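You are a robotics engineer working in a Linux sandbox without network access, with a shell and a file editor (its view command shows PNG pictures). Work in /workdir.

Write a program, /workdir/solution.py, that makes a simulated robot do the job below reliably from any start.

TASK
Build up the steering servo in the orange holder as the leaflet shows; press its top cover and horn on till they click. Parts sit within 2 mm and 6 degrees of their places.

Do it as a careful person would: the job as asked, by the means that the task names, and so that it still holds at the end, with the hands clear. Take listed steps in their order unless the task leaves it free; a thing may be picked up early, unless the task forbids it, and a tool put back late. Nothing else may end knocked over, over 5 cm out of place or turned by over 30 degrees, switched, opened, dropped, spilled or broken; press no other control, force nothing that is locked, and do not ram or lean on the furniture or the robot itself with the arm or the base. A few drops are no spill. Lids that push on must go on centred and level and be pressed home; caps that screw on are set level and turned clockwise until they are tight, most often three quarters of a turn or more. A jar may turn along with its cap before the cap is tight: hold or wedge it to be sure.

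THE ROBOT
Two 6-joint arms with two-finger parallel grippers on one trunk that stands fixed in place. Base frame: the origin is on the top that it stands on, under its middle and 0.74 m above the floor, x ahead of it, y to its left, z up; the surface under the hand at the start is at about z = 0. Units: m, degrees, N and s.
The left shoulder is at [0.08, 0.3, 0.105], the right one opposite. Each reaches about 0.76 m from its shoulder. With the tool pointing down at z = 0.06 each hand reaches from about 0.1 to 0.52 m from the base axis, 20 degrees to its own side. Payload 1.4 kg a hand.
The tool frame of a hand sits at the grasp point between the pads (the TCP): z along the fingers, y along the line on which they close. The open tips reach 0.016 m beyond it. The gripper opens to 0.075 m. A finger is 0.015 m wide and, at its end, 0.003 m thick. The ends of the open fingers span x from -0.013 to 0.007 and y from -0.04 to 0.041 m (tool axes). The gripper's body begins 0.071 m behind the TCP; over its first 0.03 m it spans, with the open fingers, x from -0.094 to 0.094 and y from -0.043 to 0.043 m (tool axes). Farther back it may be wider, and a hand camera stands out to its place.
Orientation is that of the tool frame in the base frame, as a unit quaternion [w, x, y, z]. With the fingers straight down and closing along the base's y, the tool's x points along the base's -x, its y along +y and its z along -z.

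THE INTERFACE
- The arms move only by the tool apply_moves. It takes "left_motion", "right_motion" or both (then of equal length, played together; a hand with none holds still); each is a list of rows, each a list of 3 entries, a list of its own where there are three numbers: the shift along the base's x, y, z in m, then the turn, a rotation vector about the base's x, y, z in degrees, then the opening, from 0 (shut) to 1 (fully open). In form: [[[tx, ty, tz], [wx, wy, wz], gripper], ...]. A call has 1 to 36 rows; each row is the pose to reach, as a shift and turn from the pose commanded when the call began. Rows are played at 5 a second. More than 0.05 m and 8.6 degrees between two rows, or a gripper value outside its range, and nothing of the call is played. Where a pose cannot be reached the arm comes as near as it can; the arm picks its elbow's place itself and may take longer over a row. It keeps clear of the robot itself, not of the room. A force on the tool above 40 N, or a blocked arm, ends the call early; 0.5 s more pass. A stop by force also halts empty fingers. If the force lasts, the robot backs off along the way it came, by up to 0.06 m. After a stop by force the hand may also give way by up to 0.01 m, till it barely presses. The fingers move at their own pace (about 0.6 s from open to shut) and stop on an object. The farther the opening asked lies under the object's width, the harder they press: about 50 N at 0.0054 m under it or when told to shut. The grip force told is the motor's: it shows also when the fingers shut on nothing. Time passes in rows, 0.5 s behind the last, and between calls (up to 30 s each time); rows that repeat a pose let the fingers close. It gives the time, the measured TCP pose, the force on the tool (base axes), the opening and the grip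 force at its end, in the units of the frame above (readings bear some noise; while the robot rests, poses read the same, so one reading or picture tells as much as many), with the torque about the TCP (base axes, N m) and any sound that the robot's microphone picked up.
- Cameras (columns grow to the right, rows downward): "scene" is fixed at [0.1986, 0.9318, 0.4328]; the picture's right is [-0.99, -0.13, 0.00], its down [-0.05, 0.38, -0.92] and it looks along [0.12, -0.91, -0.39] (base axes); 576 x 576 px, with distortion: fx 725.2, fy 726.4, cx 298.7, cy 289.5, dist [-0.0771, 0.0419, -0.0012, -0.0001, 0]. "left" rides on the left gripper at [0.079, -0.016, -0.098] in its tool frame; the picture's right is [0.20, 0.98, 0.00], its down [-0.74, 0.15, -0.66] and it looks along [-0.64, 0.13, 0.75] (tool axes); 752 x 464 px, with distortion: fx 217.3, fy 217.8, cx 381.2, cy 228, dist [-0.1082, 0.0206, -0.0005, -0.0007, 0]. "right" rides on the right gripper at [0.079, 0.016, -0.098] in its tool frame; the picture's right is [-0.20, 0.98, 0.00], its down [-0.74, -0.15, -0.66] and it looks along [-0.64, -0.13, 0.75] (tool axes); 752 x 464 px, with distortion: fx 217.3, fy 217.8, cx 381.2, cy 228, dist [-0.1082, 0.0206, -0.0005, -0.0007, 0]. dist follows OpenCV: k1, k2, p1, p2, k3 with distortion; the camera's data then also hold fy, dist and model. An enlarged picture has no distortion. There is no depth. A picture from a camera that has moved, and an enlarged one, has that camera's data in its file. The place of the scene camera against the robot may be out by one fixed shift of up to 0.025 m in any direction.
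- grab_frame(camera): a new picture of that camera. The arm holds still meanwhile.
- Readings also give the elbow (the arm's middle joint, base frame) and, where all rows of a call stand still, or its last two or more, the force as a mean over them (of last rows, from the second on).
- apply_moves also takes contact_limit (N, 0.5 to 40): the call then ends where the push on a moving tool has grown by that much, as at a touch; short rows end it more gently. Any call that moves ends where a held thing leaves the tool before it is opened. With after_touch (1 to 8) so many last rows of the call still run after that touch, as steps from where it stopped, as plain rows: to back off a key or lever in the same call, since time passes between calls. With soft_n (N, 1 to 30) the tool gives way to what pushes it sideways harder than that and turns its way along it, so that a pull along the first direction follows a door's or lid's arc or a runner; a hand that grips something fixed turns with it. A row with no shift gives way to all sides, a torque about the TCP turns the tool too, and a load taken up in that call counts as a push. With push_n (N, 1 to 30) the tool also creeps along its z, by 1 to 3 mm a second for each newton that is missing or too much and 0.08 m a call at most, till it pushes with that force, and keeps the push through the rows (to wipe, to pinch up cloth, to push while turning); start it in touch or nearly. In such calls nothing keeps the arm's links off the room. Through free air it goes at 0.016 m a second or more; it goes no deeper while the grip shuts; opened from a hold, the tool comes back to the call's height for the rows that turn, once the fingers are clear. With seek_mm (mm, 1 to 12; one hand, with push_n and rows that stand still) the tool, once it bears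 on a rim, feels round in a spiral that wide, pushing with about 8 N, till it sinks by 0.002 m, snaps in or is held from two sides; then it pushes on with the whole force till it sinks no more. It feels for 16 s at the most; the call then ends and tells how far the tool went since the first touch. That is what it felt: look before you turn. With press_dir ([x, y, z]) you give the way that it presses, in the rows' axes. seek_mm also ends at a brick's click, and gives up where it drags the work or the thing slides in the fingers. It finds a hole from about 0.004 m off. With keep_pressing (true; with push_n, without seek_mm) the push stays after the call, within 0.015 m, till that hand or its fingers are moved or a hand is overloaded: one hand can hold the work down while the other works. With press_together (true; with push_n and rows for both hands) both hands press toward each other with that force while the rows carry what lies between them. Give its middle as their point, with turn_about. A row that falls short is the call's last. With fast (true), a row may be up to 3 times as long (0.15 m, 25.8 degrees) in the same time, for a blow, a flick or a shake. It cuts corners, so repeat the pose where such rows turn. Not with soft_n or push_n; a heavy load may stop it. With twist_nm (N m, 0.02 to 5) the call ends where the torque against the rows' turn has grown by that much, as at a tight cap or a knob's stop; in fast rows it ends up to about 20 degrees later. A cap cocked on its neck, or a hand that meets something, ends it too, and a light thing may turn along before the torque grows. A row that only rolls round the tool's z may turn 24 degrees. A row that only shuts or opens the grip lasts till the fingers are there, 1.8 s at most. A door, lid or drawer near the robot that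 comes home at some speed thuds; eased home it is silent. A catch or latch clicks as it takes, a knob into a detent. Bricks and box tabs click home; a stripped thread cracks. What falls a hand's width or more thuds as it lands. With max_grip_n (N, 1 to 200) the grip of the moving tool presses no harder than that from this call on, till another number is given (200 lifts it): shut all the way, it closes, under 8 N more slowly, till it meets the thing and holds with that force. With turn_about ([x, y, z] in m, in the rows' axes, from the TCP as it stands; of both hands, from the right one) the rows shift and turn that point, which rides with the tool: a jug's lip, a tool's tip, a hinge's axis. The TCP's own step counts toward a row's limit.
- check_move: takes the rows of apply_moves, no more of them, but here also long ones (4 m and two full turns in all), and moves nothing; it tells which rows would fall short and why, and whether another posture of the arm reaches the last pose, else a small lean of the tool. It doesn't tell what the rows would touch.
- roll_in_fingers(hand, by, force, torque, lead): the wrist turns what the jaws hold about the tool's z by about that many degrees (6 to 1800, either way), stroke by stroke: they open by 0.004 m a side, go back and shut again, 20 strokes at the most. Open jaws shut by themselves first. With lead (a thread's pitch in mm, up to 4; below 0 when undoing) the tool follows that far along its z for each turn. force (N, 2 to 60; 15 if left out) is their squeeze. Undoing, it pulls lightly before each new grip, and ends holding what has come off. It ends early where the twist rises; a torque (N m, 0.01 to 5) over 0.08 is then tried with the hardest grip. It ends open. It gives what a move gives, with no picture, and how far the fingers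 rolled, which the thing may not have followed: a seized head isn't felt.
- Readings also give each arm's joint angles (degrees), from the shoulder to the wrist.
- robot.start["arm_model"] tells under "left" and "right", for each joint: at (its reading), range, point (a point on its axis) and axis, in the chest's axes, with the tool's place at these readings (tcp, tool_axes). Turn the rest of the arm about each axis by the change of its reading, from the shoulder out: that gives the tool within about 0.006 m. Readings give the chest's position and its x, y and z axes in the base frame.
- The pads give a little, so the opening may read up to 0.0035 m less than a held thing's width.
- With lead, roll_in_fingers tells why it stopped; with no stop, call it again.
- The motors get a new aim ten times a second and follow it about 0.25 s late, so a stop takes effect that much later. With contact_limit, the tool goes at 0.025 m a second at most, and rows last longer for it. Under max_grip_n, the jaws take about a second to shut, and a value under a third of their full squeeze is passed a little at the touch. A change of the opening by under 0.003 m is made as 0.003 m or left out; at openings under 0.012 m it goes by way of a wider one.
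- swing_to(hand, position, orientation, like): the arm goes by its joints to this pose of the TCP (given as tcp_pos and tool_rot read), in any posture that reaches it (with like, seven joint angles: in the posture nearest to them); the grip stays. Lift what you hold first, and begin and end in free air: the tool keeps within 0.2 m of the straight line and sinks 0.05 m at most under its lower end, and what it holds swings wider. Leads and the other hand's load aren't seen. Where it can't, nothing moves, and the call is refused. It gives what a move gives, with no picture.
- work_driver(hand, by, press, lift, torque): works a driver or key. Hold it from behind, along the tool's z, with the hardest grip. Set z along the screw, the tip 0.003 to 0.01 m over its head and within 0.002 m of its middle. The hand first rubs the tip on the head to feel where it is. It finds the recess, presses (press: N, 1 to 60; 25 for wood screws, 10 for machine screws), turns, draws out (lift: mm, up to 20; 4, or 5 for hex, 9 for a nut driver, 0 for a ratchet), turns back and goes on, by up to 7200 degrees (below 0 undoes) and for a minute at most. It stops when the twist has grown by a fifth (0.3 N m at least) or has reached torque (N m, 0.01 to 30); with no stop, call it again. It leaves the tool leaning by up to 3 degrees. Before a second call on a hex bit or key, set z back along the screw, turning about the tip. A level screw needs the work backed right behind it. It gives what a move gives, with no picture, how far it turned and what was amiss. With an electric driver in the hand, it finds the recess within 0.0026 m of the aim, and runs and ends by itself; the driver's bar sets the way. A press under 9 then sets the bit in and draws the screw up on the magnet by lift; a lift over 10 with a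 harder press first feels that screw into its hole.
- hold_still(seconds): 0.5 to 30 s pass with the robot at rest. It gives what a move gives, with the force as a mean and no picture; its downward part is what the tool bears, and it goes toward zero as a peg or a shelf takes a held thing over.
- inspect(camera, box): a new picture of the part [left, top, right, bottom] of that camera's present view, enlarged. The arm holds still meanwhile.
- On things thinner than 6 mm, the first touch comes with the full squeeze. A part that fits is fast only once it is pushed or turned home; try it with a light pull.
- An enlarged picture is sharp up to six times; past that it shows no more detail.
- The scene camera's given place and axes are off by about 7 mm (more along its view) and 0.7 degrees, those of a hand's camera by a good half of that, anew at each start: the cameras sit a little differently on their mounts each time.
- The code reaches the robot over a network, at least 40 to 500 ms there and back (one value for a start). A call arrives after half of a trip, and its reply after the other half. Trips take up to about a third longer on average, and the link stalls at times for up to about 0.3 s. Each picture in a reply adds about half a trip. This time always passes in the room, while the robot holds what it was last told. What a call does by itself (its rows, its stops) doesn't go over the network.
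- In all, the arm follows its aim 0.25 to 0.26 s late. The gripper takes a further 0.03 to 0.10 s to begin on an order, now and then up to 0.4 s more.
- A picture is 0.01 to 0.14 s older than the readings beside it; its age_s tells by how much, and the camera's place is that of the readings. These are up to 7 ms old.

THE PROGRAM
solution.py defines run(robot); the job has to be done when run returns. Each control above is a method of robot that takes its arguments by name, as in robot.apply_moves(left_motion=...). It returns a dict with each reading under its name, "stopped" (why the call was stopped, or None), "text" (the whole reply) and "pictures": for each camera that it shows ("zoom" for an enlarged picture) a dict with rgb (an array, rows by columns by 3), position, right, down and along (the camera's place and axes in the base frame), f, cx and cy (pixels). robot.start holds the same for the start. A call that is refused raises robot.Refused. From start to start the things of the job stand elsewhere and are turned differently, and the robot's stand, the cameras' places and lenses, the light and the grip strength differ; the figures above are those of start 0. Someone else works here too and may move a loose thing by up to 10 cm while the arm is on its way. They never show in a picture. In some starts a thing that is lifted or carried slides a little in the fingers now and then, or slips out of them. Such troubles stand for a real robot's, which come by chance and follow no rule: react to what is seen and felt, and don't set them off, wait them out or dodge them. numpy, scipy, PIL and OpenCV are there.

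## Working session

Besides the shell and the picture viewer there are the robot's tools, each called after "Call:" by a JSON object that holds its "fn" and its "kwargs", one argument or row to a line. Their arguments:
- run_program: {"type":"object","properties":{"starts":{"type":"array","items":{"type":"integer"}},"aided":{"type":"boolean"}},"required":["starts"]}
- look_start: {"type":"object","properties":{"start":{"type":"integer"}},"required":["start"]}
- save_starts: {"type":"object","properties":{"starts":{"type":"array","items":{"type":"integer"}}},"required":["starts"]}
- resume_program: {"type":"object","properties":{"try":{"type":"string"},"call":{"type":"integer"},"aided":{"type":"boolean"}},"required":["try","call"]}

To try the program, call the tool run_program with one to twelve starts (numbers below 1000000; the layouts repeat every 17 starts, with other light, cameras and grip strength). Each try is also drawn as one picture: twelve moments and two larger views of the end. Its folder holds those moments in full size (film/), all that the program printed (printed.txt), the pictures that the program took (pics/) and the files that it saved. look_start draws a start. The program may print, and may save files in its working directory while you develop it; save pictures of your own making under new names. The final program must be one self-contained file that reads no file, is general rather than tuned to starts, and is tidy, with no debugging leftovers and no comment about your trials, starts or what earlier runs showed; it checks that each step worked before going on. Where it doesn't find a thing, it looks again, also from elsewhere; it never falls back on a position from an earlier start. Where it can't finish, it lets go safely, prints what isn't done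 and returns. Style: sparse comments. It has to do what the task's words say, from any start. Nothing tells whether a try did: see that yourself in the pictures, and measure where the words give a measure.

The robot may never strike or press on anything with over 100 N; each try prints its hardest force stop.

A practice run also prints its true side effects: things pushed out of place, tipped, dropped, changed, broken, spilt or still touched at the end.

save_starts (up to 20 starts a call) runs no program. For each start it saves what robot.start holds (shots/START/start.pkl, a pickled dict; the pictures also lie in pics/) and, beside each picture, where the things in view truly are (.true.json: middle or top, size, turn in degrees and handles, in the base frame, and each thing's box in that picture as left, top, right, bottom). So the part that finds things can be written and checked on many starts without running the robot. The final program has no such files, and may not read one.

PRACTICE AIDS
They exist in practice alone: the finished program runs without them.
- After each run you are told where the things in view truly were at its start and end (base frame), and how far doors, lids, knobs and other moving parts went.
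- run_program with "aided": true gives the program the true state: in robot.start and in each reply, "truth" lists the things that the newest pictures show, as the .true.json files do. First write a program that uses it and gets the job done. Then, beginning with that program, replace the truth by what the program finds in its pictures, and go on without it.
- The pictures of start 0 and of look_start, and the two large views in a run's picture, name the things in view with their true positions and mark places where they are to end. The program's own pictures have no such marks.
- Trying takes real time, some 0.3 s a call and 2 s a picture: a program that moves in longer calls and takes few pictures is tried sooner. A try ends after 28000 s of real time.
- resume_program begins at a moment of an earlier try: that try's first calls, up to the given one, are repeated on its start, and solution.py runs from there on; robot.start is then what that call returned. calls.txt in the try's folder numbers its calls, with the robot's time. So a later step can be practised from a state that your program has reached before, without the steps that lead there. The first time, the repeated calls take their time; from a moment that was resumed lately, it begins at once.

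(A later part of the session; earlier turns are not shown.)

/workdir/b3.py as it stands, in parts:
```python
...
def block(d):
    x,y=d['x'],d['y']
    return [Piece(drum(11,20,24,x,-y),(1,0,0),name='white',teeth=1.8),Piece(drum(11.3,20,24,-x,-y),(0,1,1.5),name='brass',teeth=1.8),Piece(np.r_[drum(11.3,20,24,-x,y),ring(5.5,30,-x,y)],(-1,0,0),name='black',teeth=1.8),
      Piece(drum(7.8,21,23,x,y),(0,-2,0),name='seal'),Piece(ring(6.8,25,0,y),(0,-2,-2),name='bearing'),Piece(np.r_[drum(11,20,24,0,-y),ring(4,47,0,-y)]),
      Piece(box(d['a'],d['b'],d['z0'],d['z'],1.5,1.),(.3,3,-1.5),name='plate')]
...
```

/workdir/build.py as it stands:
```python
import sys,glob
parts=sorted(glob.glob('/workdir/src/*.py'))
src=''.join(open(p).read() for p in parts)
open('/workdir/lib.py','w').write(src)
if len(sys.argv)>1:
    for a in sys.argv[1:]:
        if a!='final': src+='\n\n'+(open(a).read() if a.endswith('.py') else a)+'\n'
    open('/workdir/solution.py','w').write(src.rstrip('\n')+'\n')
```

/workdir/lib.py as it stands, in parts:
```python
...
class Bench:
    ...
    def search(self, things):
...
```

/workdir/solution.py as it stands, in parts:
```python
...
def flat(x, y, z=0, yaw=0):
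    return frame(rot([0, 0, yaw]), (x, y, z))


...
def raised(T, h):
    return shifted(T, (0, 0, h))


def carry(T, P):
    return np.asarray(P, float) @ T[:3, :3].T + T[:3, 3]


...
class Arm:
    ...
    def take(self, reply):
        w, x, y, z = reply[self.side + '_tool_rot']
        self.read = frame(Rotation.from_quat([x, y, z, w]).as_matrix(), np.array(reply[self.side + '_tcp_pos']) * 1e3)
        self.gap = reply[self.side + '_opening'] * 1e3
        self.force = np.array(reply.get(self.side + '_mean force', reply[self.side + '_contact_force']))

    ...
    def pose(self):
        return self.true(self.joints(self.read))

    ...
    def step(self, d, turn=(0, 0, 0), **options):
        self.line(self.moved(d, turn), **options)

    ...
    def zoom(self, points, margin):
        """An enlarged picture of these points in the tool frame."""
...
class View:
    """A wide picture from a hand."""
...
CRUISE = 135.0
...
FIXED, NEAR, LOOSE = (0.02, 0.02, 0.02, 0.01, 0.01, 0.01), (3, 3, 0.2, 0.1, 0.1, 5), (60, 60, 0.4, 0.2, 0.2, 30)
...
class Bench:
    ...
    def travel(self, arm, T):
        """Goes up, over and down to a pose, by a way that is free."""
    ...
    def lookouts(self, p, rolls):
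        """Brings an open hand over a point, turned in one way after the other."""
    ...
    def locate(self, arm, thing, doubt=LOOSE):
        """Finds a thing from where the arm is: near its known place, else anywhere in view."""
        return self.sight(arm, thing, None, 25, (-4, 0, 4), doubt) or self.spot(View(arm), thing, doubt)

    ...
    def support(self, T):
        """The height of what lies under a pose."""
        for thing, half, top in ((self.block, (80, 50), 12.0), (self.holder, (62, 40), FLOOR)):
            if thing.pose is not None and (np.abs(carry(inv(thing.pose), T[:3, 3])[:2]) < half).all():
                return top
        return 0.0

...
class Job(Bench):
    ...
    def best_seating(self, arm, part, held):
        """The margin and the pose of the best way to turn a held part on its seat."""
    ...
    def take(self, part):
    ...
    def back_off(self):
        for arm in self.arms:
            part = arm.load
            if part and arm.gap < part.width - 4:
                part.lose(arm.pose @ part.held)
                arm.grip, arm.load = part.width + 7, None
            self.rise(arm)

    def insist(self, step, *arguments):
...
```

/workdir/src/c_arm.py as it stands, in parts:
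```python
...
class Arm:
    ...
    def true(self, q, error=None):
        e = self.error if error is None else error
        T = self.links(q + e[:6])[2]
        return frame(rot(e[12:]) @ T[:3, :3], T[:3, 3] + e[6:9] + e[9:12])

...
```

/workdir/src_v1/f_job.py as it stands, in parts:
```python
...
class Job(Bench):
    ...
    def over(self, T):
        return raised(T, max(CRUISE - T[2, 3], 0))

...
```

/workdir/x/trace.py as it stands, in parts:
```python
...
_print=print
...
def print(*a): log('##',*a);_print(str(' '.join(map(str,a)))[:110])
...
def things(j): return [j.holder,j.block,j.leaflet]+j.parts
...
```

View /workdir/pics/a.png

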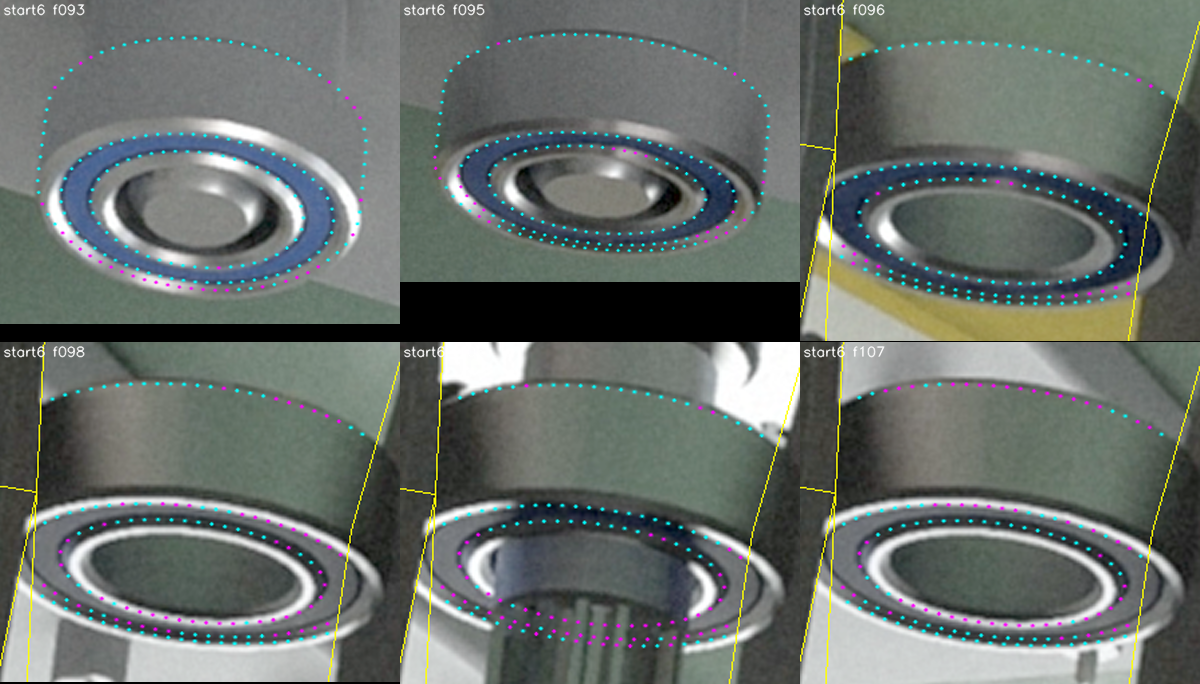

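```bash
cd /workdir && python3 -c "
import json
d=json.load(open('shots/4/pics/000_left.true.json')) if __import__('os').path.exists('shots/4/pics/000_left.true.json') else None
import glob
f=glob.glob('shots/4/**/*.true.json',recursive=True);print(f)
print(open(f[0]).read()[:1500])
"; for r in 018 021; do for d in runs/${r}_start*; do awk '/== plan/{p=$3" "$4; l=$(NF-2)} /^    at/{a=$0} /lowered/{print p, l, a, $2}' $d/log.txt; done; done | sed 's/  */ /g' | python3 -c "
import sys,re,collections
D=collections.defaultdict(list)
for l in sys.stdin:
    m=re.search(r'at \[([^\]]*)\]',l)
    D[l.split()[0]].append(('' if l.strip().endswith('True') else '!')+'%.1f'%float(m.group(1).split()[2]))
for k,v in D.items(): print(k,' '.join(v))
"
```

```text
['shots/4/pics/000_scene.true.json', 'shots/4/pics/000_right.true.json', 'shots/4/pics/000_left.true.json']
{"time_s": 0.0, "things": [{"name": "servo case", "centre": [0.207, 0.192, 0.03], "size": [0.066, 0.032, 0.059], "yaw": 15.0, "tilt": 0, "foot_top_z": [0.0, 0.059], "box": [308, 288, 340, 316]}, {"name": "servo gear", "centre": [0.458, 0.299, 0.024], "size": [0.022, 0.022, 0.009], "yaw": -144.0, "tilt": 0, "foot_top_z": [0.02, 0.029], "box": [213, 342, 225, 351]}, {"name": "servo gear", "centre": [0.542, 0.36, 0.025], "size": [0.023, 0.023, 0.009], "yaw": -144.0, "tilt": 0, "foot_top_z": [0.02, 0.029], "box": [175, 367, 187, 377]}, {"name": "servo gear", "centre": [0.573, 0.318, 0.025], "size": [0.023, 0.023, 0.01], "yaw": -144.0, "tilt": 0, "foot_top_z": [0.02, 0.03], "box": [159, 355, 172, 364]}, {"name": "output gear", "centre": [0.5, 0.33, 0.034], "size": [0.022, 0.022, 0.027], "yaw": -144.0, "tilt": 0, "foot_top_z": [0.02, 0.047], "box": [194, 349, 206, 363]}, {"name": "ball bearing", "centre": [0.531, 0.288, 0.023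], "size": [0.016, 0.016, 0.005], "yaw": -144.0, "tilt": 0, "foot_top_z": [0.02, 0.025], "box": [181, 343, 188, 350]}, {"name": "dust seal", "centre": [0.489, 0.257, 0.022], "size": [0.016, 0.016, 0.004], "yaw": -144.0, "tilt": 0, "foot_top_z": [0.02, 0.024], "box": [199, 332, 207, 338]}, {"name": "servo top cover", "centre": [0.172, -0.079, 0.015], "size": [0.084, 0.032, 0.029], "yaw": 51.0, "tilt": 0, "foot_top_z": [0.0, 0.029], "box": [305, 223, 326, 248]}, {"name": "servo horn", "centre": [0.298, 0.036, 0.006], "size": [0.028, 0.028, 0.011], "yaw": 21.0, "t
case 0.8 0.3 3.7 0.2 0.5 0.3 0.2 0.5 0.3 0.2 0.2 1.0
white 4.5 6.4 4.3 5.2 3.8 2.8 4.7 4.4 5.6 7.0 4.1 7.4
brass 0.8 0.9 1.1 0.4 0.1 0.1 1.3 1.6 !17.9 !17.9 1.8 2.8 2.3 2.7
black 0.7 0.2 2.8 0.5 0.3 0.2 0.4 0.9 0.9 0.6 0.5
output 1.4 1.1 1.4 1.1 0.8 0.6 1.2 1.2 2.4 3.2
ball -1.1 3.0 1.5 -0.9 0.1 0.5 2.1 1.9 3.4
top 2.5 2.6 2.6 2.7 1.5 1.4 1.3 1.2 1.6 !17.0 1.6 2.6 2.0 2.6 3.0
dust 6.8 5.9 4.2 5.3 4.1 6.8 5.4
horn 1.1 1.3 0.7 1.4 1.1 0.8 0.9
```

```bash
cd /workdir && cp -r src src_v3 && cat > x/drop.py <<'E'
class Dropping:
    """Opens the fingers for two rows once the countdown of rows with a load is over."""
    def __init__(s,r): s.r=r;s.start=r.start;s.Refused=r.Refused;s.count=None;s.truth=None;s.width=30
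    def __getattr__(s,k):
        def call(**kw):
            if k=='apply_moves' and s.count is not None:
                key=next(k for k in kw if k.endswith('_motion'));rows=[list(r) for r in kw[key]]
                if s.count<len(rows):
                    i=s.count;rows=rows[:i+2]+[list(rows[min(i+1,len(rows)-1)]) for _ in range(6)]
                    for r in rows[i:i+3]: r[2]=min((s.width+12)/75,1)
                    kw[key]=rows;s.count=None
                else: s.count-=len(rows)
            out=getattr(s.r,k)(**kw)
            if out.get('truth'): s.truth=out['truth']
            return out
        return call
E
cat > x/drops.py <<'E'
def run(robot):
    rng=np.random.default_rng(int(abs(robot.start['left_tcp_pos'][0]*1e4+robot.start['pictures']['left']['f']*1e3)))
    robot=Dropping(robot);job=Job(robot);job.insist(job.survey);data=[]
    names={'case':'servo case','top cover':'servo top cover','horn':'servo horn'}
    for part in job.parts:
        try:
            job.back_off()
            arm=job.take(part);robot.width=part.width
            seat=job.best_seating(arm,part,part.held)[1];goal=seat@inv(part.held);goal=raised(goal,CRUISE-goal[2,3])
            robot.count=int(rng.integers(0,5))
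            try: job.travel(arm,goal);arm.step((0,0,1),rest=6)
            except Trouble: pass
            job.back_off()
            if part.pose is not None: print('no drop',part.name);continue
            last=part.last;rec=dict(part=part.name,last=last,shots=[])
            for arm in job.lookouts(last,(0,60)):
                for thing,doubt in((job.holder,FIXED),(job.block,LOOSE)):
                    if norm(thing.pose[:2,3]-last[:2])<150: job.locate(arm,thing,doubt)
                v=View(arm);tr=robot.truth;tr=tr['things'] if isinstance(tr,dict) else tr
                nm=names.get(part.name,part.name if part.name in('output gear','ball bearing','dust seal') else 'servo gear')
                c=[t for t in tr if t['name']==nm and not any(o is not part and o.pose is not None and o.width==part.width and norm(o.pose[:2,3]-np.array(t['centre'][:2])*1e3)<15 for o in job.parts)]
                if nm=='servo gear': c=[t for t in c if abs(t['size'][2]*1e3-part.points[:,2].max())<.6 and abs(t['size'][0]*1e3-part.width)<.6] or c
                if not c: _print(part.name,'not in view');continue
                t=min(c,key=lambda t:norm(np.array(t['centre'][:2])*1e3-last[:2]));p=np.array(t['centre'])*1e3
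                off=(np.array(next((u['centre'] for u in tr if u['name']=='peg block'),[0,0,0]))*1e3-job.block.pose[:3,3])
                shot=arm.zoom(carry(inv(arm.pose),p[None]),max(part.width*1.3,35))
                def pack(s):
                    d=dict(s.__dict__);d.pop('ch');d['rgb']=cv2.imencode('.jpg',s.rgb,[cv2.IMWRITE_JPEG_QUALITY,97])[1];return d
                rec['shots'].append(dict(wide=pack(v.shot),zoom=pack(shot),camera=arm.camera,truth=t,all=tr,poses={x.name:x.pose for x in things(job)}))
                if len(rec['shots'])==1: _print(part.name[:6],'tilt',t['tilt'],'z',t['foot_top_z'],'d %.0f'%norm(p[:2]-last[:2]),'B' if job.support(flat(*last))==12 else '')
            data.append(rec);pickle.dump(data,open('drops.pkl','wb'))
        except Trouble as e: print(part.name,e)
E
python3 build.py x/trace.py x/drop.py x/drops.py && python3 -c "import ast;ast.parse(open('solution.py').read())"
```

```text
(no output)
```

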